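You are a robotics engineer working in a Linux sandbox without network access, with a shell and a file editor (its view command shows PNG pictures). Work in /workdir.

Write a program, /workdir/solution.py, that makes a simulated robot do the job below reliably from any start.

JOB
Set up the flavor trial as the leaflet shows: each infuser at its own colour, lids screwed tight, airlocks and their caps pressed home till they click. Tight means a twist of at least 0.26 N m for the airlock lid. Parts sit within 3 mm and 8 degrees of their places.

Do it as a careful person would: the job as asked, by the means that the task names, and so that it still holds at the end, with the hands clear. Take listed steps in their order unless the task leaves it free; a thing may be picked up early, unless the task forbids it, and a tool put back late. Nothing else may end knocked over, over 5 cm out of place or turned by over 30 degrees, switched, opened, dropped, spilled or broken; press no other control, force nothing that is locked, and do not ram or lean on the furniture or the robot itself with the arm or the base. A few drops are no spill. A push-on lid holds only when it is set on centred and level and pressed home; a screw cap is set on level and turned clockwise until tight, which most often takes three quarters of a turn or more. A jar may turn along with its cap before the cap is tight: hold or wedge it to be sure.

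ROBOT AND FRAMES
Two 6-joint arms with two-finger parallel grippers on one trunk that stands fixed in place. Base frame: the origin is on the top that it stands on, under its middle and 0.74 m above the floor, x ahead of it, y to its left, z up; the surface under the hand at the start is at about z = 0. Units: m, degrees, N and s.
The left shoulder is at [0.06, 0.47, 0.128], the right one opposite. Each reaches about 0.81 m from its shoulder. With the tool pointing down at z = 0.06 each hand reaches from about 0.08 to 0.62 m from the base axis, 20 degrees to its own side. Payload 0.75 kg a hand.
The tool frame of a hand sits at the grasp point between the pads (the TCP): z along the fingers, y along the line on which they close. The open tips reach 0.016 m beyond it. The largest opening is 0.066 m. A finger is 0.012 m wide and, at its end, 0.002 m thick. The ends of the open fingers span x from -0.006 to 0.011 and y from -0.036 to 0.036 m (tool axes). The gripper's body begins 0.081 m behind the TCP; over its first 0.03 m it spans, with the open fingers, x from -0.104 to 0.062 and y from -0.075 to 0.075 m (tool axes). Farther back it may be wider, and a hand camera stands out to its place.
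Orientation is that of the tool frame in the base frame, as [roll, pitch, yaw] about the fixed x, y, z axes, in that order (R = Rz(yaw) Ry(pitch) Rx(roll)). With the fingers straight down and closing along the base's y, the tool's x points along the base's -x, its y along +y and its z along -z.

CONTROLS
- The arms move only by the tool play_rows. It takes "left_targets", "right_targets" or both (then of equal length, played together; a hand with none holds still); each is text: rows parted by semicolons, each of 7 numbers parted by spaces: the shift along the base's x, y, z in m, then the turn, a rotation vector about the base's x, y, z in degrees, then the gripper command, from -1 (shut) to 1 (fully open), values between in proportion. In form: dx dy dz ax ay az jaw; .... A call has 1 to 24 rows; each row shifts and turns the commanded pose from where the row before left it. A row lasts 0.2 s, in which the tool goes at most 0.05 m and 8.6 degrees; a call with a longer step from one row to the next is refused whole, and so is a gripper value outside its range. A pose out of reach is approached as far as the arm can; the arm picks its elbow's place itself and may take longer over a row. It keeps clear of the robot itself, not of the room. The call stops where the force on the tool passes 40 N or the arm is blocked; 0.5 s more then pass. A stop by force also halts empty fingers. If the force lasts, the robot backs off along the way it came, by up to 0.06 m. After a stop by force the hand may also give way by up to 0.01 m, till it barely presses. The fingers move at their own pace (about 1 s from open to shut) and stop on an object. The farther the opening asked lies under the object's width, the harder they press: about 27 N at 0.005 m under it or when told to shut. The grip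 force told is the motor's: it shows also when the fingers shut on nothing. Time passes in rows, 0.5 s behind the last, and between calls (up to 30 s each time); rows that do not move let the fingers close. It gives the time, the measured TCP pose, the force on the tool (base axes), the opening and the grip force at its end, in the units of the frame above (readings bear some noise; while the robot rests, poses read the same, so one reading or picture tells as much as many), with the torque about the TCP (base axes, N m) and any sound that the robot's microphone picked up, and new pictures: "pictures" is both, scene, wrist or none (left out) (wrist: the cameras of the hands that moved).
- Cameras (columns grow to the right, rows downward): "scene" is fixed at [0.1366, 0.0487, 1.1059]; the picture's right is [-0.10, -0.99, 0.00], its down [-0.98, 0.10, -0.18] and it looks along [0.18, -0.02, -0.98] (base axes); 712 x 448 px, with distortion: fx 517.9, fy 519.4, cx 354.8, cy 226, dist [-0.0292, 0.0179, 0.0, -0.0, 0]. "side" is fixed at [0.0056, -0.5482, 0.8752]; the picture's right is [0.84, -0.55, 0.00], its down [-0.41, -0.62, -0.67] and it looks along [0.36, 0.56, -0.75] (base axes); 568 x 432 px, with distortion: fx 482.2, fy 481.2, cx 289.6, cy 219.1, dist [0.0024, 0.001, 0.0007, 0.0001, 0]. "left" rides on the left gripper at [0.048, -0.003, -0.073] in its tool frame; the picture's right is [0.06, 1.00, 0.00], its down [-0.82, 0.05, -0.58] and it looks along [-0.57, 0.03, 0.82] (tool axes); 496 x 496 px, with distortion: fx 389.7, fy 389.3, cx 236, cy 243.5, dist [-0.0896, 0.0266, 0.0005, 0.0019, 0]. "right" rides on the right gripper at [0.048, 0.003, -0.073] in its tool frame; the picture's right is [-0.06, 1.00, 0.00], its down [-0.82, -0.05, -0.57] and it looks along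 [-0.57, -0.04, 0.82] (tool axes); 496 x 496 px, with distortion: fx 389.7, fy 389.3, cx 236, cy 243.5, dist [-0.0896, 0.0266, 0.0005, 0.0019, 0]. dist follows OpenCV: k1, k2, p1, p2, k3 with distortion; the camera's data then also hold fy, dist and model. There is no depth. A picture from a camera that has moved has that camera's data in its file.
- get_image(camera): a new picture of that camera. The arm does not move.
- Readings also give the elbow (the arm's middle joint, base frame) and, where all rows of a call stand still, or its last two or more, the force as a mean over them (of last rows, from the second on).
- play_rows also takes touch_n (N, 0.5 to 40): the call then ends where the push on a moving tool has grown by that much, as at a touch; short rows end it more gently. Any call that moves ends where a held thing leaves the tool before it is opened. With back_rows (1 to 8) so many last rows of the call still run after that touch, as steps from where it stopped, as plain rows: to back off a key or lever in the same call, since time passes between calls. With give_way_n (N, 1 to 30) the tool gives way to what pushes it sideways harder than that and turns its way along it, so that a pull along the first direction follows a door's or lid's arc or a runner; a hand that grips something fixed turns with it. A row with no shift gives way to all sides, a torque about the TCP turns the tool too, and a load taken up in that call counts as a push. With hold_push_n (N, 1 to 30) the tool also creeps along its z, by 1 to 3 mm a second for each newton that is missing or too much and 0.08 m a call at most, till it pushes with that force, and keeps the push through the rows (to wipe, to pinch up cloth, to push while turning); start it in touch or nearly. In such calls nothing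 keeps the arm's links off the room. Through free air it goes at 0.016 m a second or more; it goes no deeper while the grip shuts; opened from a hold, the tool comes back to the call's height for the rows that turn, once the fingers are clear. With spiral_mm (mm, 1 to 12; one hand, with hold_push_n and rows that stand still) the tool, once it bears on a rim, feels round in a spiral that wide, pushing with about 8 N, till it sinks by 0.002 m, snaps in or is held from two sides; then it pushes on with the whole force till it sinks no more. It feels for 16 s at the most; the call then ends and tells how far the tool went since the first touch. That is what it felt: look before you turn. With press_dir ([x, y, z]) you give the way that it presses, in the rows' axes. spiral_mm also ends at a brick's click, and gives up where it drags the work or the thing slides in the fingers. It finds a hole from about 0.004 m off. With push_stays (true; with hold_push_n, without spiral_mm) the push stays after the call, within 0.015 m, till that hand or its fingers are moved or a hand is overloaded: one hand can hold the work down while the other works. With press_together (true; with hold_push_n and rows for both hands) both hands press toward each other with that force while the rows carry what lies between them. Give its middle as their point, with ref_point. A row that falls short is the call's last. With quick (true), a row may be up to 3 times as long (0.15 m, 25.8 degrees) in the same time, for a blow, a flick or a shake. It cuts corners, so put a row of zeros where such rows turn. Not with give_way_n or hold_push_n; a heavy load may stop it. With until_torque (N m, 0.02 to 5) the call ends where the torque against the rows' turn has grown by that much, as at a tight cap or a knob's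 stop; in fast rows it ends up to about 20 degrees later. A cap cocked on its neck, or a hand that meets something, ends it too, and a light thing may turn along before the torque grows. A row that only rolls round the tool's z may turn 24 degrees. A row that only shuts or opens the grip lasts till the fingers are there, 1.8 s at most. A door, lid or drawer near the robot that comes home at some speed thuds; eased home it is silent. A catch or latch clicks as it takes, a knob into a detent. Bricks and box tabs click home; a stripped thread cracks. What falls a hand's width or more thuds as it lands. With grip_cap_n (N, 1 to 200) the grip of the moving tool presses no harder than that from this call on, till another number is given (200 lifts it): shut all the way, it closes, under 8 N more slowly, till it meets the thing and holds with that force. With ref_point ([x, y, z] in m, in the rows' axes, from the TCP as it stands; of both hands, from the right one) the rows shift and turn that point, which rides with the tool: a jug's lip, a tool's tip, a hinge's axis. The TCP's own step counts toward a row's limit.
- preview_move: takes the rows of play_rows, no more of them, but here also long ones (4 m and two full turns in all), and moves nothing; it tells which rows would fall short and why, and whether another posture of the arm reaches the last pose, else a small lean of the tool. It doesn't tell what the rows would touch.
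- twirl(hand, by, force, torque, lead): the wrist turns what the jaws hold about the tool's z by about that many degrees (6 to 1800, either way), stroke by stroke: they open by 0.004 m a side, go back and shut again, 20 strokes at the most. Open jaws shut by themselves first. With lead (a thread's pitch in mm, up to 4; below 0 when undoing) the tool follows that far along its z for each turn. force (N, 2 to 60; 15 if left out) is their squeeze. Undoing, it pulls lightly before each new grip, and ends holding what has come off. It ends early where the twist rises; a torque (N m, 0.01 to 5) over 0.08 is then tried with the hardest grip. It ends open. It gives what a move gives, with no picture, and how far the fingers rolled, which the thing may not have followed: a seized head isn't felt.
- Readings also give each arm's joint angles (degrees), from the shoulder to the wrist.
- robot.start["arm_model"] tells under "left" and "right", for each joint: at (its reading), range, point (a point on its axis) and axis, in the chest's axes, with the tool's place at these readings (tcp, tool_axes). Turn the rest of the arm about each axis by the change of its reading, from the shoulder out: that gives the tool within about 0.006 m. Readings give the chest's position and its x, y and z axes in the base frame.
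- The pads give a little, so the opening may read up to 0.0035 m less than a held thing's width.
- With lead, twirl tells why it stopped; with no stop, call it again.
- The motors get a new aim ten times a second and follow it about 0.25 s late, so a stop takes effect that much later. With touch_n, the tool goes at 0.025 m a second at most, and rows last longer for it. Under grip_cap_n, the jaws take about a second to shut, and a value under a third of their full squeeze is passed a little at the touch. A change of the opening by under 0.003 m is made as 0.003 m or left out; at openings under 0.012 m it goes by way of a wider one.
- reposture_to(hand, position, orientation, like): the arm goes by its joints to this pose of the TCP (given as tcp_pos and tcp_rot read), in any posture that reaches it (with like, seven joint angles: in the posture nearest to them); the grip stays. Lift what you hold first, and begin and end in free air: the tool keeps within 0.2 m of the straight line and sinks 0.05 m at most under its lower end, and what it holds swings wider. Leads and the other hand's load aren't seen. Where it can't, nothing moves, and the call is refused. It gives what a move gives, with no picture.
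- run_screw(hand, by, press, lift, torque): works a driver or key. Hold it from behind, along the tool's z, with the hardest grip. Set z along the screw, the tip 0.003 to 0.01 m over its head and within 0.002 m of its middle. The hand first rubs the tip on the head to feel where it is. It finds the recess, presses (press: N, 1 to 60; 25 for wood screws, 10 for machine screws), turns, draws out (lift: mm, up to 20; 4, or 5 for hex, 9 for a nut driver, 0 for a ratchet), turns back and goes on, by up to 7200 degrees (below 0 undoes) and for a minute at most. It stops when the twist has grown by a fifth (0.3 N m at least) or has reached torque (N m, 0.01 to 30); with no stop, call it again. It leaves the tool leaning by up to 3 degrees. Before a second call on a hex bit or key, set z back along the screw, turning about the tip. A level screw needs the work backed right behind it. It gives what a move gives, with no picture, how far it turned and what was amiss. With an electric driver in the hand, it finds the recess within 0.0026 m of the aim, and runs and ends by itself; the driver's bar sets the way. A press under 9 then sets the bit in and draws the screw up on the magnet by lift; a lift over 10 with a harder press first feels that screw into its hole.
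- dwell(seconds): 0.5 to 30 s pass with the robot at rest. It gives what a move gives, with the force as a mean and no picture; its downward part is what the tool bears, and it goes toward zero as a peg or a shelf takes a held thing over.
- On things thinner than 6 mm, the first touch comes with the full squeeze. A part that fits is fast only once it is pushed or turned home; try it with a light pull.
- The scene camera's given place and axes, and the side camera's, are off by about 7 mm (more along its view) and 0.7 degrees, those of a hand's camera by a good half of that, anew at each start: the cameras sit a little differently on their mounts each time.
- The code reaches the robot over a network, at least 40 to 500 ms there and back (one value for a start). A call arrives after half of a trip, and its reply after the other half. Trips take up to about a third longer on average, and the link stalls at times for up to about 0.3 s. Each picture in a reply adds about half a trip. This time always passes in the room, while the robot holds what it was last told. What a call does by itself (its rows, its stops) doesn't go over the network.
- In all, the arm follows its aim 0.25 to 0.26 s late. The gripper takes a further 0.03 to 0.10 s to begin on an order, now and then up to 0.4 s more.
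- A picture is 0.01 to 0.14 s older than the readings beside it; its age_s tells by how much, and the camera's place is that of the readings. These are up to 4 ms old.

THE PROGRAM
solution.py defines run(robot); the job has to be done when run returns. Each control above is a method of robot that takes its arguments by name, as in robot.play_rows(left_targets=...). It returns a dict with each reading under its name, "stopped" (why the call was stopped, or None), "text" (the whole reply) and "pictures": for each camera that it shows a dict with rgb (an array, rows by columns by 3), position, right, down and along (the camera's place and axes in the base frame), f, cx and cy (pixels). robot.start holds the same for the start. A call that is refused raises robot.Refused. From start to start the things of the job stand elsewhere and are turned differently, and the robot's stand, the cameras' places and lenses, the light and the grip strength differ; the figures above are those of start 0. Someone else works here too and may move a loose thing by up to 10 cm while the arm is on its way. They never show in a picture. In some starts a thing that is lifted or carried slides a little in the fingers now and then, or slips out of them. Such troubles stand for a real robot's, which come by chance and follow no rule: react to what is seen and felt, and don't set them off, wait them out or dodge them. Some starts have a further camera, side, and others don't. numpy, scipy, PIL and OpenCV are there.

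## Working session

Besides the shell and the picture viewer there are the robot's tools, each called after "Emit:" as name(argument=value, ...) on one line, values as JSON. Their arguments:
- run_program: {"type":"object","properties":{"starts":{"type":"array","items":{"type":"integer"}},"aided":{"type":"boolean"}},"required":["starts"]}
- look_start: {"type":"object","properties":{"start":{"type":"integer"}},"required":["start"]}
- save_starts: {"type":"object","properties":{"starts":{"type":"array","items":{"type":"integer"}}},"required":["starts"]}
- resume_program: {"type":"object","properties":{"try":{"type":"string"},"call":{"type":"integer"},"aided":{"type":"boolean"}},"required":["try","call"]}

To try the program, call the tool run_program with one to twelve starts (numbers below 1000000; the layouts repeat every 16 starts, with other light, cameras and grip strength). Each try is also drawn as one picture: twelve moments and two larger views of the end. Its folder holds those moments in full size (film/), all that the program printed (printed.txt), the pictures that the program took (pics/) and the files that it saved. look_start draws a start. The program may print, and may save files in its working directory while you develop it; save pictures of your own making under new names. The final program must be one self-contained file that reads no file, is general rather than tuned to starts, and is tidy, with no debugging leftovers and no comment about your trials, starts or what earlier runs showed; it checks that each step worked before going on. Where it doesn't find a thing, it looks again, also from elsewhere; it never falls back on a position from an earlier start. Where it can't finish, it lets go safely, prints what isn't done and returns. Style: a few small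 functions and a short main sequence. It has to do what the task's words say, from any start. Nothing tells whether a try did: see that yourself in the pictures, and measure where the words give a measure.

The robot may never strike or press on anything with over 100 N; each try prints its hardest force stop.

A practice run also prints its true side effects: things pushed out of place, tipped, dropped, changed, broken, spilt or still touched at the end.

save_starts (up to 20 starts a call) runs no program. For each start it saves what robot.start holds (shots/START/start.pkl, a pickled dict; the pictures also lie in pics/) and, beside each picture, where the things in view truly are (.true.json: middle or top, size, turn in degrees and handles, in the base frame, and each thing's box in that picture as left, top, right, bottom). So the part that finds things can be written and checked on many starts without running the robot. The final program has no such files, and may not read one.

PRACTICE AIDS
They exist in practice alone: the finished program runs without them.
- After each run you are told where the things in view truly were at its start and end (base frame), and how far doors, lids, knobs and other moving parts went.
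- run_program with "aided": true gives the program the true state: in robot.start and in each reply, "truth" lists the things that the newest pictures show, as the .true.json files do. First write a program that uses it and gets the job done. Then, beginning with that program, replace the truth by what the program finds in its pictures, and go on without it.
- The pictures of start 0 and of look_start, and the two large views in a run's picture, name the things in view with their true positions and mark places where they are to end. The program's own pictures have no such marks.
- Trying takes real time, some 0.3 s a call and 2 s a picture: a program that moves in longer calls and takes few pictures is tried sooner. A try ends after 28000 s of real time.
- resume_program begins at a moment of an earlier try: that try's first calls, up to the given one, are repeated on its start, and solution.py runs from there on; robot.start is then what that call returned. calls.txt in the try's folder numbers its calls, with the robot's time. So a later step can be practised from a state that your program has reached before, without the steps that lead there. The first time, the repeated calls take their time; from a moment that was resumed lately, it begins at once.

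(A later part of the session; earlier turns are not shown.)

```bash
cd /workdir && wc -l src/*.py dev/log.py && cat src/00_head.py src/10_arm.py src/15_shapes.py src/17_parts.py
```

```text
   88 src/00_head.py
  175 src/10_arm.py
   41 src/15_shapes.py
  104 src/17_parts.py
  113 src/20_sight.py
  101 src/30_survey.py
  192 src/33_bench.py
   70 src/35_calib.py
  127 src/45_plan.py
  263 src/50_skills.py
   87 src/90_main.py
  138 dev/log.py
 1499 total
"""Sets up the flavor trial in the leaflet's order: jars, infusers, lids, airlock bodies, bells, caps, thermometer.

Poses are 4 x 4 matrices, lengths metres, angles radians. A part's own frame has its origin in the middle of its foot
and z up its axis.
"""
import re
from copy import copy
from dataclasses import dataclass, replace
from itertools import permutations, product

import cv2
import numpy as np
from numpy.linalg import inv
from scipy.optimize import least_squares
from scipy.spatial import cKDTree
from scipy.spatial.transform import Rotation

MM, DEG = 0.001, np.pi / 180
UP = np.array([0.0, 0.0, 1.0])


class Mishap(Exception):
    """A step did not work out."""


# ---------------------------------------------------------------- geometry

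def norm(v):
    return np.linalg.norm(v, axis=-1)


def unit(v):
    return v / np.maximum(norm(v), 1e-12)[..., None]


def shift(x=0.0, y=0.0, z=0.0):
    return np.array([[1, 0, 0, x], [0, 1, 0, y], [0, 0, 1, z], [0, 0, 0, 1.0]])


def pitch(a):
    c, s = np.cos(a), np.sin(a)
    return np.array([[c, 0, s, 0], [0, 1, 0, 0], [-s, 0, c, 0], [0, 0, 0, 1]])


def spin(a):
    c, s = np.cos(a), np.sin(a)
    return np.array([[c, -s, 0, 0], [s, c, 0, 0], [0, 0, 1, 0], [0, 0, 0, 1]])


def motion(twist, pivot=np.zeros(3)):
    """The pose (or poses) that a shift and a rotation vector about the pivot lead to."""
    pose = np.zeros(twist.shape[:-1] + (4, 4))
    pose[..., :3, :3] = turn = Rotation.from_rotvec(twist[..., 3:]).as_matrix()
    pose[..., :3, 3] = twist[..., :3] + pivot - turn @ pivot
    pose[..., 3, 3] = 1
    return pose


def twist_of(pose):
    return np.r_[pose[:3, 3], Rotation.from_matrix(pose[:3, :3]).as_rotvec()]


def apply(pose, points):
    return np.asarray(points) @ pose[..., :3, :3].swapaxes(-1, -2) + (pose[..., None, :3, 3] if pose.ndim > 2 else pose[:3, 3])


def bearing(v):
    return np.arctan2(v[..., 1], v[..., 0])


def apart(a, b):
    """The level distance between two poses."""
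    return norm(a[:2, 3] - b[:2, 3])


def angle_between(a, b):
    return np.arccos(np.clip((np.sum(a[:3, :3] * b[:3, :3]) - 1) / 2, -1, 1))


def excess(value, easy, step):
    return (np.maximum(value - easy, 0) / step)**2


def spread(*values):
    """Six uncertainties given in mm and degrees."""
    return np.array(values) * np.repeat([MM, DEG], 3)


# ---------------------------------------------------------------- arms

ELBOW, FOREARM, HAND = np.array([0.0595, 0.0, 0.3]), 0.3, 0.2
LOWEST, HIGHEST = DEG * np.array([[-172, -100, 5, -172, -102, -172], [172, 68, 170, 172, 122, 172]])
FRICTION_BAND = DEG * np.array([0.3, 0.55, 0.5, 0.14, 0.1, 0.2])
STIFFNESS = np.array([200, 230, 240, 80, 80, 80])
WIDEST, PAD = 0.066, 0.003
CAMERA = shift(0.048, 0, -0.073) @ pitch(-35 * DEG)


def box(x0, x1, y, z0, z1):
    """Balls (x, y, z, radius) that fill a box."""
    return [(*p, 0.005) for p in product(*(np.linspace(a, b, int((b - a) / 0.024) + 2) for a, b in ((x0, x1), (-y, y), (z0, z1))))]


BULK = np.array(box(-0.027, 0.027, 0.075, -0.11, -0.06) + box(0.03, 0.062, 0.02, -0.1, -0.066) + box(-0.12, -0.03, 0.03, -0.13, -0.081)
                + [(0, 0, z, 0.045) for z in (-0.14, -0.18, -0.22)])
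FINGER = np.array([(x, y, z, 0) for z in np.linspace(0.015, -0.057, 10) for y in (0, 0.0086 - 0.44 * z) for x in
                   np.linspace(np.interp(z, [-0.057, 0.015], [-0.03, -0.0025]), np.interp(z, [-0.055, -0.04, 0.015], [0.028, 0.017, 0.008]), 3)])


def finger_outlines(opening):
    """The corners of what each finger hides from the hand's camera, in the tool frame."""
    corners = np.array([(-0.003, 0, 0.015), (0.009, 0, 0.015), (-0.014, 0, -0.05), (0.022, 0.014, -0.04), (0, 0.06, -0.04)]) + [0, opening / 2, 0]
    return np.array([corners, corners * [1, -1, 1]])


def leaning(heading, tilt=0.0):
    """The tool pointing down, leant by tilt toward the heading, which is also the way that its camera looks."""
    return spin(heading) @ pitch(np.pi - tilt)


class Arm:
    """One arm. Its joint readings are off by constant angles (offset), and so is the seat of its camera (mount)."""

    def __init__(self, robot, name):
        self.robot, self.name = robot, name
        self.sign = -1 if name == "left" else 1
        self.shoulder = np.add(robot.start["arm_model"][name]["point"][1], robot.start["chest position"])
        self.offset, self.slack, self.opening, self.bumps = np.zeros(6), np.zeros(6), WIDEST, []
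        self.held, self.grasp, self.parked, self.clicked = None, None, False, False
        self.read(robot.start)
        self.aim, self.command = self.q, self.pose
        self.mount = inv(self.pose) @ View(robot.start["pictures"][name]).pose

    def links(self, q):
        """The poses of elbow and tool."""
        s = self.sign
        elbow = shift(*self.shoulder) @ spin(s * q[0]) @ pitch(q[1]) @ shift(*ELBOW) @ pitch(q[2])
        return elbow, elbow @ shift(z=FOREARM) @ spin(s * q[3]) @ pitch(q[4]) @ spin(s * q[5]) @ shift(z=HAND)

    def forward(self, q):
        return self.links(q)[1]

    def span(self, pose):
        return norm(pose[:3, 3] - HAND * pose[:3, 2] - self.shoulder)

    def inverse(self, pose):
        s, upper, kink = self.sign, norm(ELBOW), np.arctan2(ELBOW[0], ELBOW[2])
        wrist, span = pose[:3, 3] - HAND * pose[:3, 2] - self.shoulder, np.clip(self.span(pose), 0.05, 0.6057)
        lift = np.arctan2(norm(wrist[:2]), wrist[2]) - kink - np.arccos((upper**2 + span**2 - FOREARM**2) / (2 * upper * span))
        bend = np.pi + kink - np.arccos((upper**2 + FOREARM**2 - span**2) / (2 * upper * FOREARM))
        m = (spin(bearing(wrist)) @ pitch(lift + bend)).T @ pose
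        return np.array([s * bearing(wrist), lift, bend, s * bearing(m[:, 2]), np.arccos(np.clip(m[2, 2], -1, 1)),
                         s * np.arctan2(m[2, 1], -m[2, 0])])

    def strain(self, pose):
        """What it costs to work at a pose: nothing while the joints are far from their limits and the hand has met nothing there."""
        q, span = self.inverse(pose), self.span(pose)
        limits = np.maximum(LOWEST - q, q - HIGHEST)
        if span > 0.598 or limits.max() > 0 or q[4] < 12 * DEG:
            return np.inf
        bumps = sum(norm((bump - pose)[:3, 3]) < 0.03 and angle_between(bump, pose) < 25 * DEG for bump in self.bumps)
        return (8 * bumps + excess(limits, -12 * DEG, 5 * DEG).sum() + excess(span, 0.565, 0.018) + excess(-span, -0.26, 0.03)
                + excess(-q[4], -30 * DEG, 10 * DEG) + excess(abs(q[3]), 20 * DEG, 70 * DEG))

    def balls(self, pose, opening, load=None):
        """Middles and radii of balls that stand for forearm and hand, and for a load given by its outline in the tool frame."""
        finger = FINGER + [0, opening / 2, 0, 0]
        balls = np.vstack([BULK, finger, finger * [1, -1, 1, 1], np.zeros((0, 4)) if load is None else np.c_[load, 0 * load[:, 0]]])
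        forearm = np.linspace(self.links(self.inverse(pose))[0][:3, 3], pose[:3, 3] - HAND * pose[:3, 2], 7)
        return np.vstack([apply(pose, balls[:, :3]), forearm]), np.r_[balls[:, 3], [0.045] * 7]

    def raised(self, pose, level):
        """The pose lifted to a level, and drawn in toward the shoulder where it would be out of reach there."""
        pose = shift(z=max(level - pose[2, 3], 0)) @ pose
        wrist = pose[:3, 3] - HAND * pose[:3, 2] - self.shoulder
        return shift(*wrist[:2] * min(np.sqrt(0.597**2 - wrist[2]**2) / norm(wrist[:2]) - 1, 0)) @ pose

    def leaning_on(self, force):
        """How far the joints have to be led beyond their place to bear on something with a force."""
        return np.array([(self.forward(self.q + e) - self.pose)[:3, 3] @ force for e in 1e-5 * np.eye(6)]) / 1e-5 / STIFFNESS

    def read(self, reply):
        self.reply = reply
        turn = Rotation.from_euler("xyz", reply[self.name + "_tcp_rot"], degrees=True).as_rotvec()
        self.q = self.inverse(motion(np.r_[reply[self.name + "_tcp_pos"], turn])) + self.offset
        self.pose = self.forward(self.q)
        self.width = reply[self.name + "_grip_width"]

    def play(self, path, **stops):
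        """Leads the joints through the path, allowing for their friction. Gives the reason if the robot stopped short."""
        q, rows, lead = self.aim, [], self.inverse(self.command) - self.aim - self.slack
        for goal in path:
            self.slack += (np.sign(goal - q) * FRICTION_BAND - self.slack) * np.minimum(abs(goal - q) / (0.3 * DEG), 1)
            q, before, self.command = goal, self.command, self.forward(goal + self.slack + lead)
            step = np.r_[(self.command - before)[:3, 3], twist_of(self.command @ inv(before))[3:] / DEG]
            n = int(max(norm(step[:3]) / 0.049, norm(step[3:]) / 8.5)) + 1
            rows += [" ".join(f"{v:.6f}" for v in [*step / n, 2 * self.opening / WIDEST - 1])] * n
        self.parked = False
        for k in range(0, len(rows), 24):
            self.read(self.robot.play_rows(**{self.name + "_targets": ";".join(rows[k:k + 24])}, **stops))
            self.clicked |= bool(re.search("^heard.*(snap|click)", self.reply["text"], re.M))
            if self.reply["stopped"]:
                self.aim, self.command, self.slack = self.q, self.forward(self.q - self.offset), np.zeros(6)
                return self.reply["stopped"]
        self.aim = q

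    def anchor(self):
        """Sends the arm to the pose that it was led to, so that the robot's commanded pose is known exactly."""
        turn = Rotation.from_matrix(self.command[:3, :3]).as_euler("xyz", degrees=True)
        self.read(self.robot.reposture_to(hand=self.name, position=self.command[:3, 3].tolist(), orientation=turn.tolist(),
                                          like=self.reply[self.name + "_joint angles"]))
        self.aim = self.q

    def go(self, path):
        stopped = self.play(path)
        if stopped and "left the tool" in stopped:
            raise Mishap(f"a part slipped out of the {self.name} hand")
        if stopped:
            self.blocked()

    def blocked(self):
        self.bumps.append(self.pose)
        raise Mishap(f"the {self.name} hand has met something")

    def line(self, pose, step=0.03, start=None):
        """The joint path that takes the tool straight to a pose."""
        start = self.forward(self.aim) if start is None else start
        way = twist_of(inv(start) @ pose)
        n = int(max(norm(way[:3]) / step, norm(way[3:]) / 0.12)) + 1
        return [self.inverse(start @ motion(way * k / n)) for k in range(1, n + 1)]

    def swing(self, q, start=None):
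        """The joint path that turns all joints evenly."""
        start = self.aim if start is None else start
        n = int((abs(q - start) / [0.07, 0.07, 0.07, 0.12, 0.12, 0.13]).max()) + 1
        return [start + (q - start) * k / n for k in range(1, n + 1)]

    def settle(self, pose, within=0.7 * MM, tries=4):
        """Corrects what the soft joints leave, coming in from the side from which the tool will go on down."""
        goal = self.inverse(pose)
        back = goal - np.where(self.inverse(shift(z=-0.015) @ pose) - goal < -1e-3, -1, 1) * 0.35 * DEG
        for k in range(tries):
            self.aim = self.q if k < 2 else (self.q + goal) / 2
            self.go([back, back, (back + goal) / 2, goal])
            miss = norm((self.pose - pose)[:3, 3] * [1, 1, 0.4])
            if miss < within:
                break
            if k and miss > 0.006:
                self.blocked()

    def grip(self, opening, force=20):
        self.opening = min(opening, WIDEST)
        self.play([self.aim], grip_cap_n=force)

    def view(self, picture=None):
        """A picture of the hand's camera, with the fingers marked as hiding what lies behind them."""
        picture = picture or self.robot.get_image(camera=self.name)["pictures"][self.name]
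        view = View(picture, self.pose @ self.mount)
        for finger in finger_outlines(self.width):
            view.hide(finger, self.pose)
        return view


# ---------------------------------------------------------------- shapes and their edges

def ring(radius, z, x=0.0, y=0.0):
    a = np.linspace(0, 2 * np.pi, int(16 + 1000 * radius), endpoint=False)
    c, s = np.cos(a), np.sin(a)
    return np.c_[x + radius * c, y + radius * s, z + 0 * a, -s, c, 0 * a]


def stroke(a, b, step=0.004):
    a, b = np.array(a), np.array(b)
    n = int(norm(b - a) / step) + 1
    return np.c_[a + (b - a) * (np.arange(n)[:, None] + 0.5) / n, np.tile(unit(b - a), (n, 1))]


def rectangle(x0, x1, y0, y1, z, step=0.006):
    corners = [(x0, y0, z), (x1, y0, z), (x1, y1, z), (x0, y1, z)]
    return np.vstack([stroke(corners[k - 1], corners[k], step) for k in range(4)])


def turned_edges(walls, rings, eye, glass=False):
    """Points and directions of the edges that a stack of cylinders (radius, from, to) shows to an eye."""
    edges = [ring(*r) for r in rings]
    for radius, z0, z1 in walls:
        graze = np.arccos(min(radius / norm(eye[:2]), 1))
        for a in bearing(eye) + np.array([-graze, graze]) if graze else ():
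            x, y = radius * np.cos(a), radius * np.sin(a)
            edges.append(stroke((x, y, z0), (x, y, z1), min(radius / 3, 0.004)))
    edges = np.vstack(edges)
    rays = edges[:, None, :3] + unit(eye - edges[:, None, :3]) * np.geomspace(0.001, 0.08, 16)[:, None]
    hidden = np.zeros(len(edges), bool)
    for radius, z0, z1 in () if glass else walls:
        hidden |= ((norm(rays[..., :2]) < radius - 0.0003) & (rays[..., 2] > z0) & (rays[..., 2] < z1)).any(1)
    return edges[~hidden]


def finger_edges(eye=None):
    """The outline that the open fingers show to the hand's camera, in the tool frame."""
    corners = np.array([[-0.0109, 0.033, -0.0355], [-0.0023, 0.033, 0.0145], [0.008, 0.033, 0.0145], [0.0144, 0.0389, -0.0105]])
    return np.vstack([stroke(a * side, b * side, 0.0015) for side in ([1, 1, 1], [1, -1, 1]) for a, b in zip(corners, corners[1:])])


# ---------------------------------------------------------------- the things of the job

@dataclass(frozen=True)
class Block:
    """The holder or the rack."""
    name: str
    half: tuple
    height: float
    holes: tuple           # radius, height, x, y
    tags: tuple = ()       # x from, x to, y from, y to
    radius: float = 0.0
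    least: float = 0.3

    def edges(self, eye=None):
        x, y = self.half
        return np.vstack([rectangle(-x, x, -y, y, self.height, 0.01), *(ring(*hole) for hole in self.holes),
                          *(rectangle(*tag, self.height) for tag in self.tags)])

    def outline(self):
        x, y = self.half
        return np.array(list(product((-x, x), (-y, y), (0, self.height))))


@dataclass(frozen=True)
class Kind:
    """A kind of round part."""
    name: str
    walls: tuple           # cylinders: radius, from, to
    rings: tuple           # round edges: radius, height
    hold: float            # the height at which the pads take it,
    depth: float           # and how far beyond the TCP that lies
    entry: float           # the height of its foot over the table when it meets its place,
    release: float         # when it is let go,
    seat: float            # and when it is home
    tilts: tuple           # the ways in which it may come to rest: degrees from upright
    least: float = 0.4     # the poorest match of edges that counts as seeing it
    glass: bool = False
    half: tuple = (0.0, 0.0)

    @property
    def radius(self):
        return max(wall[0] for wall in self.walls)

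    @property
    def height(self):
        return max(edge[1] for edge in self.rings)

    def edges(self, eye):
        return turned_edges(self.walls, self.rings, eye, self.glass)

    def outline(self):
        rings = [*self.rings, *((r, z) for r, *ends in self.walls for z in ends)]
        return np.vstack([ring(*r)[::3, :3] for r in rings])


SLOTS = [(-0.1184, 0.0042), (-0.0231, 0.0042), (0.0722, 0.0042), (0.1393, 0.0042)]
WELL = 3
HOLDER = Block("holder", (0.165, 0.042), 0.034, tuple((0.027 if k < WELL else 0.0073, 0.0324, *xy) for k, xy in enumerate(SLOTS)),
               tuple((x - 0.0301, x + 0.0301, -0.0416, -0.0278) for x, _ in SLOTS[:WELL]))
RACK = Block("rack", (0.1145, 0.0185), 0.022, ())

JAR = Kind("jar", ((0.0263, 0.008, 0.075),), ((0.0212, 0.0955), (0.0241, 0.0955), (0.0243, 0.005)),
           hold=0.068, depth=0.005, entry=0.034, release=0.008, seat=0.008, tilts=(0, 90), least=0.3, glass=True)
INFUSER = Kind("infuser", ((0.0195, 0, 0.044), (0.0239, 0.044, 0.047)), ((0.0195, 0), (0.0239, 0.044), (0.0239, 0.047), (0.0172, 0.047)),
               hold=0.0455, depth=0.001, entry=0.1035, release=0.078, seat=0.0595, tilts=(0, 86, 180))
LID = Kind("lid", ((0.0282, 0, 0.0172), (0.0098, 0.0172, 0.022)),
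           ((0.0282, 0), (0.0249, 0), (0.0282, 0.0172), (0.0098, 0.0172), (0.0098, 0.022), (0.0066, 0.022)),
           hold=0.0095, depth=0.0085, entry=0.1065, release=0.098, seat=0.092, tilts=(0, 90, 180))
BODY = Kind("airlock body", ((0.0175, 0.025, 0.078), (0.0036, 0.001, 0.015)), ((0.0175, 0.025), (0.0175, 0.078)),
            hold=0.056, depth=0.007, entry=0.114, release=0.1, seat=0.097, tilts=(90, 55, 120, 180), least=0.37)
BELL = Kind("airlock bell", ((0.0103, 0, 0.0375),), ((0.0103, 0), (0.0103, 0.0375)),
            hold=0.028, depth=0.0105, entry=0.175, release=0.16, seat=0.135, tilts=(0, 90))
CAP = Kind("airlock cap", ((0.021, 0, 0.0113),), ((0.0213, 0), (0.0177, 0), (0.0207, 0.0113)),
           hold=0.0065, depth=0.0105, entry=0.175, release=0.168, seat=0.167, tilts=(0, 90, 180))
THERMOMETER = Kind("thermometer", ((0.0052, 0, 0.024), (0.007, 0.024, 0.118), (0.0065, 0.118, 0.126)), ((0.0065, 0.118), (0.0065, 0.126)),
                   hold=0.1, depth=0.011, entry=0.034, release=0.008, seat=0.008, tilts=(90,), least=0.25)
# From close by a body is clear as glass, so other edges tell where it is: in the fingers its tube, in a stack the lid under it.
HELD_BODY = replace(BODY, walls=((0.018, 0.025, 0.078), (0.005, 0.03, 0.072)), least=0.3, glass=True,
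                    rings=((0.0172, 0.025), (0.018, 0.078), (0.0166, 0.078), (0.005, 0.072), (0.0034, 0.072)))
MOUNTED_BODY = replace(HELD_BODY, walls=HELD_BODY.walls[:1], rings=((0.018, 0.078), (0.0166, 0.078), (0.0282, 0.013), (0.0098, 0.018)), least=0.22)
ORDER = (JAR, INFUSER, LID, BODY, BELL, CAP, THERMOMETER)
GOES_ON = {INFUSER: JAR, LID: INFUSER, BODY: LID, BELL: BODY, CAP: BODY}
FLAVOURS = ("yellow", "purple", "green")


@dataclass(eq=False)
class Thing:
    kind: Kind
    look: str
    pose: np.ndarray = None
    slot: int = None
    done: bool = False
    likeness: float = 0.0    # how much it looked like itself from afar

    def middle(self):
        return self.pose @ shift(z=self.kind.height / 2)


def resting(kind, pose, tilt):
    """A part with its middle over a pose on the table, and its top tipped toward x by tilt degrees."""
    pose = pose @ pitch(tilt * DEG) @ shift(z=-kind.height / 2)
    return shift(z=-apply(pose, kind.outline())[:, 2].min()) @ pose
```

```bash
cd /workdir && cat src/20_sight.py src/30_survey.py
```

```text
# ---------------------------------------------------------------- pictures

class View:
    """A picture together with the pose of its camera."""

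    def __init__(self, picture, pose=None):
        self.rgb, self.picture = picture["rgb"], picture
        axes = Rotation.from_matrix(np.array([picture[k] for k in ("right", "down", "along")]).T).as_rotvec()
        self.pose = motion(np.r_[picture["position"], axes]) if pose is None else pose
        self.open = np.pad(np.ones(np.subtract(self.rgb.shape[:2], 8), np.uint8), 4)
        self.tone = cv2.GaussianBlur(np.log(self.rgb.astype(np.float32) + 40), (0, 0), 1.0)
        gx, gy = (cv2.Sobel(self.tone, -1, k, 1 - k) / 8 for k in (1, 0))
        xx, xy, yy = (gx * gx).sum(2), (gx * gy).sum(2), (gy * gy).sum(2)
        self.faint = max(2.5 * np.sqrt(np.median(xx + yy)), 0.01)
        level = self.faint**2 + 0.5 * (xx + yy + cv2.dilate(xx + yy, np.ones((3, 3))))
        self.grain, self.blurred = np.dstack([(xx - yy) / level, 2 * xy / level]).astype(np.float32), {}

    def project(self, points, pose=np.eye(4)):
        p, (k1, k2, p1, p2, k3) = self.picture, self.picture["dist"]
        c = apply((inv(self.pose) @ pose).astype(np.float32), np.asarray(points, np.float32))
        x, y = (c[..., k] / np.maximum(c[..., 2], 1e-3) for k in (0, 1))
        r = np.minimum(x * x + y * y, 1.5)
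        gain = 1 + r * (k1 + r * (k2 + r * k3))
        return np.stack([p["f"] * (x * gain + 2 * p1 * x * y + p2 * (r + 2 * x * x)) + p["cx"],
                         p["fy"] * (y * gain + 2 * p2 * x * y + p1 * (r + 2 * y * y)) + p["cy"]], -1)

    def without(self, things, margin=9):
        """The same picture, with these things marked as hiding what lies behind them."""
        view = copy(self)
        view.open = self.open.copy()
        for thing in things:
            view.hide(thing.kind.outline(), thing.pose, margin)
        return view

    def hide(self, points, pose, margin=9):
        if apply(inv(self.pose) @ pose, points)[:, 2].min() < 0.01:
            return
        hull = cv2.convexHull(self.project(points, pose).clip(-3000, 3000).astype(np.int32))
        cv2.fillConvexPoly(self.open, hull, 0)
        cv2.polylines(self.open, [hull], True, 0, margin)

    def lay(self, edges, pose):
        """Where edges fall in the picture, their normals there, and which of them are in open sight."""
        uv = self.project(edges[:, :3], pose)
        along = unit(self.project(edges[:, :3] + MM * edges[:, 3:], pose) - uv)
        return uv, along[:, ::-1] * [1, -1], sample(self.open, uv[None])[0] > 0

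    def nearest_edge(self, uv, normal, reach):
        """How far along each normal the next edge in the picture lies, and how clear it is (0 to 1)."""
        steps = np.arange(-reach - 1, reach + 1.1, 0.5)
        profile = sample(self.tone, uv[:, None] + normal[:, None] * steps[:, None])
        slope, steps = norm(profile[:, 2:] - profile[:, :-2]), steps[2:-2]
        before, here, after = slope[:, :-2], slope[:, 1:-1], slope[:, 2:]
        clear = here**2 / (here**2 + self.faint**2) * (here >= np.maximum(before, after))
        at = np.arange(len(uv)), (clear * np.exp(-(steps / reach)**2)).argmax(1)
        fine = 0.25 * (after - before)[at] / np.maximum((2 * here - before - after)[at], 1e-6)
        return steps[at[1]] + fine.clip(-0.5, 0.5), clear[at]

    def agreement(self, uv, normal, blur):
        """How well the picture's edges run along those at uv."""
        if blur not in self.blurred:
            self.blurred[blur] = cv2.GaussianBlur(self.grain, (0, 0), blur) * np.float32(max(1, blur / 1.2))
        double = np.c_[normal[:, 0]**2 - normal[:, 1]**2, 2 * normal[:, 0] * normal[:, 1]].astype(np.float32)
        return np.einsum("knc,nc->kn", sample(self.blurred[blur], uv), double) * sample(self.open, uv)


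def sample(image, uv):
    return cv2.remap(image, uv.astype(np.float32), None, cv2.INTER_LINEAR)


@dataclass
class Fit:
    pose: np.ndarray
    match: float
    seen: float
    points: int
    information: np.ndarray
    pivot: np.ndarray


def fit(view, edges_for, pose, sigma, pivot=np.zeros(3), draws=4000):
    """Moves a shape, within about sigma of its pose, till its edges lie on those of the picture."""
    def placed(x):
        return pose @ motion(x * sigma, pivot)

    def laid(x):
        edges = edges_for((inv(placed(x)) @ view.pose)[:3, 3])
        return edges[:, :3], *view.lay(edges, placed(x))

    rng, x = np.random.default_rng(0), np.zeros(6)
    points, uv, normal, seen = laid(x)
    pixels = np.median(norm(view.project(points, placed(np.eye(6))) - uv), 1) + 1e-6
    cloud = np.vstack([x, rng.uniform(-2.5, 2.5, (draws, 6))])
    for blur in np.geomspace(np.clip(np.sort(pixels)[-2] / 8, 1.5, 5), 1.0, 5) if draws else ():
        score = view.agreement(view.project(points, placed(cloud)), normal, blur).mean(1) - 0.004 * (cloud**2).sum(1)
        best = cloud[np.argsort(-score)[:30]]
        cloud = np.vstack([best, np.repeat(best, 30, 0) + rng.normal(size=(900, 6)) * np.minimum(blur / pixels, 0.6)])
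        x = best[0]
        points, uv, normal, seen = laid(x)
    for reach in (5, 4, 3, 2, 2):
        off, clear = view.nearest_edge(uv, normal, reach)
        slopes = ((view.project(points, placed(x + 0.05 * np.eye(6))) - uv) * normal).sum(2).T / 0.05
        step = np.zeros(6)
        for _ in range(4):
            weight = 0.5 * seen * clear / (1 + (3 * (off - slopes @ step) / reach)**2)
            information = slopes.T @ (slopes * weight[:, None])
            step = np.linalg.solve(information + np.eye(6), slopes.T @ (weight * off) - x)
        x = x + step
        points, uv, normal, seen = laid(x)
    match = view.agreement(uv[None], normal, 0.6).sum() / max(seen.sum(), 12)
    return Fit(placed(x), match, seen.mean(), seen.sum(), information / np.outer(sigma, sigma), shift(*-pivot))


# ---------------------------------------------------------------- finding things on the table

CELL = 0.002
TABLE = np.stack(np.meshgrid(np.arange(-0.04, 0.72, CELL), np.arange(-0.56, 0.56, CELL), [0.0], indexing="ij"), -1)[:, :, 0]
HUES = {"red": (0.24, -0.19, -0.02), "purple": (0.05, -0.6, -0.2), "yellow": (0, 0.35, -0.04), "green": (-0.5, 0.12, -0.15),
        "blue": (-0.35, -0.35, 0), "white": (-0.17, -0.24, 0.05), "brown": (0, -0.1, -0.1)}


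def colour_of(rgb):
    """Red over green, green over blue and brightness, as logarithms: differences of these ignore exposure and cast."""
    r, g, b = np.moveaxis(np.log(np.float32(rgb) + 8), -1, 0)
    return np.stack([r - g, g - b, 0.35 * (r + g + b) / 3], -1)


def from_above(view, z):
    """The picture laid flat on the level z: its difference from the bare table, and where it shows that level."""
    uv = view.project(TABLE, shift(z=z))
    colour, seen = colour_of(sample(view.rgb, uv)), sample(view.open, uv) > 0
    middle = seen & (norm(TABLE - [0.3, 0, 0]) < 0.4)
    wood = np.median(colour[middle], 0) if middle.any() else 0
    for tolerance in (0.14, 0.07, 0.05):
        bare = np.float32(seen & (norm((colour - wood) * [1, 1, 0.6]) < tolerance))[..., None] + np.full(3, 1e-4, np.float32)
        wood = cv2.blur(bare * np.where(bare > 0.5, colour, wood), (61, 61)) / cv2.blur(bare, (61, 61))
    return (colour - wood) * seen[..., None], seen


def clutter_in(tint, unseen=0):
    """Where things larger than any part stand, or may stand: the leaflet, the robot's own feet, other people's gear."""
    foreign = cv2.morphologyEx(np.uint8(norm(tint) > 0.14), cv2.MORPH_CLOSE, np.ones((3, 3)))
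    cv2.drawContours(foreign, cv2.findContours(foreign, cv2.RETR_EXTERNAL, cv2.CHAIN_APPROX_SIMPLE)[0], -1, 1, -1)
    return cv2.morphologyEx(foreign | unseen, cv2.MORPH_OPEN, np.ones((33, 33)))


def signs_of(look, tint):
    """How much (0 to 1) each spot has the named look."""
    if look == "dark line":
        return (cv2.morphologyEx(tint[..., 2], cv2.MORPH_BLACKHAT, np.ones((5, 5))) / 0.1 - 0.3).clip(0, 1)
    if look == "glass":
        return (norm(tint) / 0.05 - 0.5).clip(0, 1)
    if look == "edges":
        return (norm(cv2.morphologyEx(tint, cv2.MORPH_GRADIENT, np.ones((2, 2)))) / 0.06 - 0.4).clip(0, 1)
    hue = np.array(HUES[look])
    return ((unit(tint) @ unit(hue) - 0.75) / 0.15).clip(0, 1) * ((norm(tint) / norm(hue) - 0.3) / 0.25).clip(0, 1)


def band(inner, outer):
    return lambda x, y: (np.hypot(x, y) >= inner) & (np.hypot(x, y) < outer)


def oblong(half_length, half_width):
    return lambda x, y: (abs(x) < half_length) & (abs(y) < half_width)


# For each kind: the level at which it shows best, its shape there, and the turns in degrees that it may have.
FOOTPRINTS = {
    HOLDER: (0.034, lambda x, y: cKDTree(HOLDER.edges()[:, :2]).query(np.stack([x, y], -1))[0] < 0.0035, range(0, 360, 4)),
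    RACK: (0.02, oblong(*RACK.half), range(0, 180, 3)),
    LID: (0.015, band(0.011, 0.028), [0]),
    CAP: (0.009, band(0, 0.021), [0]),
    INFUSER: (0.04, band(0.012, 0.024), [0]),
    BODY: (0.018, lambda x, y: (abs(x) < 0.039) & (abs(y) < np.where(x > -0.016, 0.018, 0.005)), range(0, 360, 10)),
    BELL: (0.022, band(0, 0.0115), [0]),
    JAR: (0.095, band(0.021, 0.0255), [0])}


def spot(view, thing, fallen=False, before=None, misses=()):
    """Where on the table a picture looks most like the thing, and how much.

    What an earlier picture (before) showed too is left out, and places that were searched in vain count less.
    """
    kind = thing.kind
    level, inside, turns = (kind.radius, oblong(kind.height / 2, kind.radius), range(0, 180, 6)) if fallen else FOOTPRINTS[kind]
    tint, seen = from_above(view, level)
    blind = cv2.dilate(clutter_in(tint), np.ones((5, 5))) | ~seen
    if before:
        tint -= from_above(before, level)[0] * seen[..., None]
    signs = np.float32(signs_of("glass" if fallen and kind.glass else thing.look, tint) * (1 - blind))
    n = int(np.hypot(max(kind.half[0], kind.height / 2), 0.04) / CELL) + 6
    grid = CELL * np.stack(np.meshgrid(np.arange(-n, n + 1), np.arange(-n, n + 1), [0], indexing="ij"), -1)[:, :, 0]
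    doubt, best = sum(0.2 * (norm(TABLE[..., :2] - miss[:2, 3]) < 0.025) for miss in misses), (-np.inf, None)
    for turn in DEG * np.array(turns):
        shape = inside(*np.moveaxis(apply(spin(-turn), grid), -1, 0)[:2]).astype(np.float32)
        rim = cv2.dilate(shape, np.ones((9, 9))) - cv2.dilate(shape, np.ones((3, 3)))
        score = (cv2.filter2D(signs, -1, shape / shape.sum(), borderType=cv2.BORDER_CONSTANT)
                 - cv2.filter2D(np.maximum(signs, blind / np.float32(2)), -1, rim / rim.sum()) - doubt)
        if score.max() > best[0]:
            best = score.max(), shift(*TABLE.reshape(-1, 3)[score.argmax()]) @ spin(turn)
    return best[0], resting(kind, best[1], 90) if fallen or kind is BODY else best[1]


def read_tags(view, holder):
    """The colours of the tags, pocket by pocket."""
    def colour(x, y):
        line = stroke((x - 0.02, y, HOLDER.height), (x + 0.02, y, HOLDER.height))[:, :3]
        return np.median(colour_of(sample(view.rgb, view.project(line, holder)[None])[0]), 0)[:2]

    wood = np.median([colour(x, 0.0365) for x, _ in SLOTS[:WELL]], 0)
    tints = [unit(colour(x, -0.0347) - wood) for x, _ in SLOTS[:WELL]]
    return max(permutations(FLAVOURS), key=lambda hues: sum(t @ unit(np.array(HUES[h][:2])) for t, h in zip(tints, hues)))
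```

```bash
cd /workdir && cat src/33_bench.py src/35_calib.py
```

```text
# ---------------------------------------------------------------- the bench

class Bench:
    """What is known of the table: the things of the job, and all else that the arms must keep clear of."""

    def __init__(self, robot):
        self.robot, self.arms = robot, [Arm(robot, "left"), Arm(robot, "right")]
        self.holder, self.rack, self.thermometer = Thing(HOLDER, "edges"), Thing(RACK, "brown"), Thing(THERMOMETER, "white")
        looks = {LID: ["white"] * 3, CAP: ["red"] * 3, INFUSER: FLAVOURS, BODY: ["white"] * 3, BELL: ["blue"] * 3, JAR: ["dark line"] * 3}
        self.parts = [Thing(kind, look) for kind in looks for look in looks[kind]] + [self.thermometer]
        self.camera_error, self.clutter, self.bare, self.tags, self.misses = np.eye(4), None, None, None, []

    def things(self):
        held = [arm.held for arm in self.arms]
        return [thing for thing in [self.holder, self.rack, *self.parts] if thing.pose is not None and thing not in held]

    def stack(self, slot):
        return [part for part in self.parts if part.slot == slot and slot is not None]

    def place(self, kind, slot):
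        return shift(*apply(self.holder.pose, [*SLOTS[slot], kind.seat]))

    def foresee(self, kind):
        """The bench as it will be when the parts of a kind are due."""
        later, earlier = copy(self), ORDER[:ORDER.index(kind)]
        later.parts = [part for part in self.parts if part.kind not in earlier]
        later.parts += [Thing(each, "", self.place(each, slot), slot) for each in earlier for slot in range(WELL)]
        return later

    def overview(self):
        """The picture of the fixed camera, with the arms out of the way."""
        for arm in self.arms:
            self.park(arm)
        view = View(self.robot.get_image(camera="scene")["pictures"]["scene"])
        view.pose = self.camera_error @ view.pose
        return view

    def survey(self):
        """Finds the holder, the rack and the loose parts with the fixed camera."""
        view = self.overview()
        seen = from_above(view, 0)[1]
        for block in (self.holder, self.rack):
            if block.pose is None:
                block.pose = fit(view, block.kind.edges, spot(view, block)[1], spread(4, 4, 0.1, 0.01, 0.01, 2)).pose
            self.tags = self.tags or read_tags(view, block.pose)
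            view = view.without([block], 3)
        for part in self.parts:
            if part.kind in FOOTPRINTS:
                part.likeness, part.pose = spot(view, part)
                view = view.without([part], 2)
        self.bare = view.without(self.things())
        clutter = clutter_in(from_above(view, 0)[0], ~seen)
        inward, outward = (cv2.distanceTransform(np.uint8(area), cv2.DIST_L2, 5) for area in (clutter & seen, 1 - clutter))
        self.clutter = CELL * (inward - outward)

    def lookouts(self):
        """Pictures to search in, each with an earlier one to compare it with, if there is one."""
        view = self.overview()
        yield from ((view, self.bare), (view, None))
        for x, y in product((0.25, 0.45), (0, 0.27, -0.27)):
            yield self.glance(np.array([x, y, 0])), None

    def search(self, part):
        """Finds a part that has gone missing, whichever way up it is."""
        for view, before in self.lookouts():
            view, misses = view.without(self.things(), 3), [pose for kind, pose in self.misses if kind is part.kind]
            spots = [spot(view, part, fallen, before, misses) for fallen in {part.kind not in FOOTPRINTS, True}]
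            for likeness, pose in sorted(spots, key=lambda found: -found[0]):
                if likeness > 0.25 and self.inspect(part, pose):
                    return
        raise Mishap(f"the {part.kind.name} is not found")

    def check_holder(self):
        """Finds the holder anew if it has been moved."""
        seated = [part for part in self.parts if part.slot is not None]
        view = self.overview()
        here = refit(view.without(seated), self.holder, self.holder.pose, 3)
        there = refit(view, self.holder, spot(view, self.holder)[1], 4)
        if here.match < HOLDER.least < there.match - 0.1:
            self.holder.pose = shift(*there.pose[:2, 3]) @ spin(bearing(there.pose[:3, 0]))
            for part in seated:
                part.pose = self.place(part.kind, part.slot)

    def solids(self, ignore=()):
        """The obstacles as upright boxes with round corners: from the base frame to theirs, then half sizes and corner radius."""
        solids = [(thing.middle(), *thing.kind.half, thing.kind.height / 2, thing.kind.radius) for thing in self.things() if thing not in ignore]
        solids += [(shift(-0.01), 0, 0, 1.0, 0.035), (shift(), 0.04, 0.04, 0.03, 0.005)]
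        if self.thermometer.pose is None and not any(arm.held is self.thermometer for arm in self.arms):
            solids.append((self.rack.pose, *RACK.half, 0.135, 0))
        return inv([s[0] for s in solids]), np.array([s[1:] for s in solids])

    def room(self, balls, solids, floor=0.0):
        """The least distance from any of the balls to an obstacle or to the level of the floor."""
        (points, radii), (frames, sizes) = balls, solids
        beyond = abs(apply(frames, points)) - sizes[:, None, :3]
        side = box_distance(beyond[..., 0], beyond[..., 1]) - sizes[:, None, 3]
        inward = cv2.remap(self.clutter, np.float32((points[None, :, 1::-1] - TABLE[0, 0, 1::-1]) / CELL), None, cv2.INTER_LINEAR,
                           borderMode=cv2.BORDER_REPLICATE)[0]
        z = points[:, 2]
        clutter = np.max([-inward, (z - 0.05 - 2 * inward) / np.sqrt(5), z - 0.3], 0)
        return (np.min([box_distance(side, beyond[..., 2]).min(0), clutter, z - floor], 0) - radii).min()

    def park(self, arm):
        if not arm.parked:
            outward = -arm.sign * np.pi / 4
            up = arm.raised(arm.pose, 0.3)
            rest = shift(*arm.shoulder[:2]) @ spin(outward) @ shift(0.26, 0, 0.33) @ leaning(0)
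            arm.play(arm.line(up) + arm.swing(arm.inverse(rest), arm.inverse(up)))
            arm.anchor()
            arm.parked = True

    def travel(self, arm, goal):
        """Brings the tool to a pose: up, across at the lowest level that keeps clear, and down."""
        self.park(self.arms[arm is self.arms[0]])
        load = None if arm.held is None else apply(inv(arm.grasp), arm.held.kind.outline())
        solids, above, ways = self.solids(), shift(z=0.015) @ goal, []
        for level in np.arange(0.04, 0.35, 0.025):
            up, over = arm.raised(arm.pose, level), arm.raised(above, level)
            across = arm.swing(arm.inverse(over), arm.inverse(up))
            room = min(self.room(arm.balls(arm.forward(q), arm.opening, load), solids) for q in [arm.inverse(up), *across])
            ways.append((room - 0.02 * level, arm.line(up) + across + arm.line(arm.raised(above, 0), start=over)))
            if room > 0.025:
                break
        arm.go(max(ways, key=lambda way: way[0])[1])
        arm.aim = arm.q
        arm.go(arm.line(goal))

    def glance(self, point, distance=0.33):
        """A wide view of a point on the table, from the hand and the side that have it easiest."""
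        solids, options = self.solids(), []
        for arm, turn, farther in product(self.arms, DEG * np.array([0, -45, 45, -90, 90, 180]), (0, 0.07)):
            heading, far = bearing(point - arm.shoulder) + turn, distance + farther
            wanted = shift(*point[:2], 0.82 * far) @ spin(heading) @ shift(0.048 - 0.57 * far) @ leaning(0)
            pose = arm.raised(wanted, 0)
            options.append((work_cost(self, arm, [pose], arm.opening, solids) + abs(turn) + 50 * (apart(pose, wanted) + farther), arm, pose))
        _, arm, pose = min(options, key=lambda option: option[0])
        self.travel(arm, pose)
        return arm.view()

    def find_thermometer(self):
        """It stands in one end of the rack, unless it has fallen."""
        view = self.glance(self.rack.pose[:3, 3])
        self.refine(view, [self.rack])
        found = max((fit(view, THERMOMETER.edges, shift(*apply(self.rack.pose, [x, 0, 0.003])), spread(3, 3, 1.5, 1, 1, 0.1))
                     for x in (-0.0895, 0.0895)), key=lambda f: f.match)
        self.thermometer.pose = found.pose if found.match > THERMOMETER.least else None

    def refine(self, view, things):
        """Betters the poses of things that happen to be in plain sight."""
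        for thing in things:
            if view.lay(thing.kind.edges((inv(thing.pose) @ view.pose)[:3, 3]), thing.pose)[2].mean() > 0.4:
                found = refit(view, thing, thing.pose, 4, draws=1500)
                if found.match > thing.kind.least + 0.15 and found.seen > 0.4:
                    thing.pose = found.pose

    def inspect(self, part, pose):
        """Finds out from above which way a part lies. Tells whether it is there at all."""
        kind, part.pose = part.kind, pose
        at = shift(*part.middle()[:2, 3]) @ spin(bearing(pose[:3, 2]))
        view = self.glance(at[:3, 3], 0.12 + 1.2 * max(kind.height, 2 * kind.radius))
        clear = view.without([other for other in self.parts if other is not part and other.pose is not None], 1)
        guesses = [resting(kind, at @ spin(turn * DEG), tilt) for tilt in kind.tilts for turn in range(0, 360, 30 if tilt % 180 else 360)]
        part.pose = max((refit(clear, part, guess, 10) for guess in guesses), key=lambda f: (f.match - kind.least) * f.points).pose
        return self.examine(view, part, 2)

    def examine(self, view, part, reach=8):
        """Measures a loose part and its neighbours from close by. Tells whether it is there."""
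        found = refit(view, part, part.pose, reach)
        if found.match < part.kind.least or found.seen < 0.4:
            self.misses.append((part.kind, part.middle()))
            part.pose = None
            return False
        part.pose = found.pose
        near = [t for t in self.things() if t is not part and t.slot is None and apart(t.middle(), part.middle()) < 0.09 + t.kind.half[0]]
        self.refine(view.without([part]), near)
        return True


def box_distance(a, b):
    return np.hypot(np.maximum(a, 0), np.maximum(b, 0)) + np.minimum(np.maximum(a, b), 0)


def refit(view, thing, pose, reach, draws=4000):
    """Fits a thing that rests on something, within about reach mm of a pose."""
    kind = thing.kind
    if kind in (HOLDER, RACK):
        sigma = spread(reach, reach, 1.5, 0.1, 0.1, reach / 4)
    else:
        sigma = spread(reach, reach, 2, 0.3, 0.3, 0.01) if abs(pose[2, 2]) > 0.9 else spread(2, reach, reach, reach, 3, 0.01)
    return fit(view, kind.edges, pose, sigma, UP * kind.height / 2, draws)


# ---------------------------------------------------------------- calibration

# From the holder: ahead, toward the arm's own side, up; then heading and tilt in degrees.
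CALIBRATION_VIEWS = [(-0.08, 0.3, 0.22, 50, 0), (-0.03, 0.17, 0.2, 85, 0), (-0.12, 0.1, 0.2, 0, 0), (-0.08, 0.05, 0.17, 50, 15),
                     (-0.02, 0.08, 0.2, 120, -5), (-0.13, 0, 0.17, 10, 10), (-0.2, 0.25, 0.2, 70, 0)]
OFFSET_SPREAD, MOUNT_SPREAD = DEG * np.array([1.2, 0.7, 0.6, 3.0, 1.3, 2.2]), spread(4.5, 4.5, 4.5, 0.35, 0.35, 0.35)


@dataclass
class Sighting:
    """Where the camera of an arm was seen to be: against the holder at joint readings q, or (q None) against the fingers."""
    arm: Arm
    q: np.ndarray
    camera: np.ndarray
    weight: np.ndarray


def sighting(arm, q, view, found, doubt):
    camera = inv(found.pose) @ view.pose
    steps = np.array([twist_of(found.pivot @ camera @ motion(e) @ inv(found.pivot @ camera)) for e in 1e-5 * np.eye(6)]).T / 1e-5
    covariance = inv(steps.T @ found.information @ steps + np.eye(6)) + np.diag(doubt**2)
    return Sighting(arm, q, camera, np.linalg.cholesky(inv(covariance)).T)


def solve_calibration(arms, mounts, holder, sightings):
    """Sets the offsets and mounts of the arms that explain the sightings best, and gives the holder's pose."""
    def unpack(x):
        for arm, mount, (offset, seat) in zip(arms, mounts, x[3:].reshape(2, 2, 6)):
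            arm.offset, arm.mount = offset * OFFSET_SPREAD, mount @ motion(seat * MOUNT_SPREAD)
        return holder @ shift(0.015 * x[0], 0.015 * x[1]) @ spin(2 * DEG * x[2])

    def misfit(x):
        to_holder, rows = inv(unpack(x)), [x]
        for s in sightings:
            camera = s.arm.mount if s.q is None else to_holder @ s.arm.forward(s.q + s.arm.offset) @ s.arm.mount
            error = s.weight @ twist_of(inv(s.camera) @ camera)
            rows.append(error / (1 + error @ error / 25)**0.3)
        return np.concatenate(rows)

    return unpack(least_squares(misfit, np.zeros(27), max_nfev=20).x)


def calibrate(bench):
    """Shows each hand's camera its own fingers and the holder from many sides, to learn where the hand truly is."""
    arms, mounts, guess, sightings = bench.arms, [arm.mount for arm in bench.arms], bench.holder.pose, []

    def learn(arm, q, view, found, doubt):
        if found.match > 0.35 and found.seen > 0.3:
            sightings.append(sighting(arm, q, view, found, doubt))
            bench.holder.pose = solve_calibration(arms, mounts, guess, sightings)
            for each in arms:
                each.read(each.reply)
                each.aim = each.q

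    for arm in arms:
        for k, (x, y, z, heading, tilt) in enumerate(CALIBRATION_VIEWS):
            bench.travel(arm, shift(guess[0, 3] + x, guess[1, 3] - arm.sign * y, z) @ leaning(arm.sign * heading * DEG, tilt * DEG))
            view = arm.view()
            if k == 0:
                bare = View(view.picture, arm.mount)
                learn(arm, None, bare, fit(bare, finger_edges, np.eye(4), MOUNT_SPREAD, arm.mount[:3, 3]), spread(0.3, 0.3, 0.5, 0.2, 0.2, 0.2))
                view = arm.view(view.picture)
            sigma = spread(7, 7, 5, 2.5, 2.5, 2.5) if sum(s.arm is arm for s in sightings) < 3 else spread(5, 5, 4, 1.2, 1.2, 1.2)
            found = fit(view, HOLDER.edges, bench.holder.pose, sigma, (inv(bench.holder.pose) @ arm.pose @ shift(z=-0.15))[:3, 3])
            learn(arm, arm.q - arm.offset, view, found, spread(0.7, 0.7, 0.7, 0.12, 0.12, 0.12))
        if sum(s.arm is arm for s in sightings) < 4:
            raise Mishap(f"the {arm.name} hand's camera does not find the holder")
    bench.camera_error = shift(*(bench.holder.pose - guess)[:2, 3])
```

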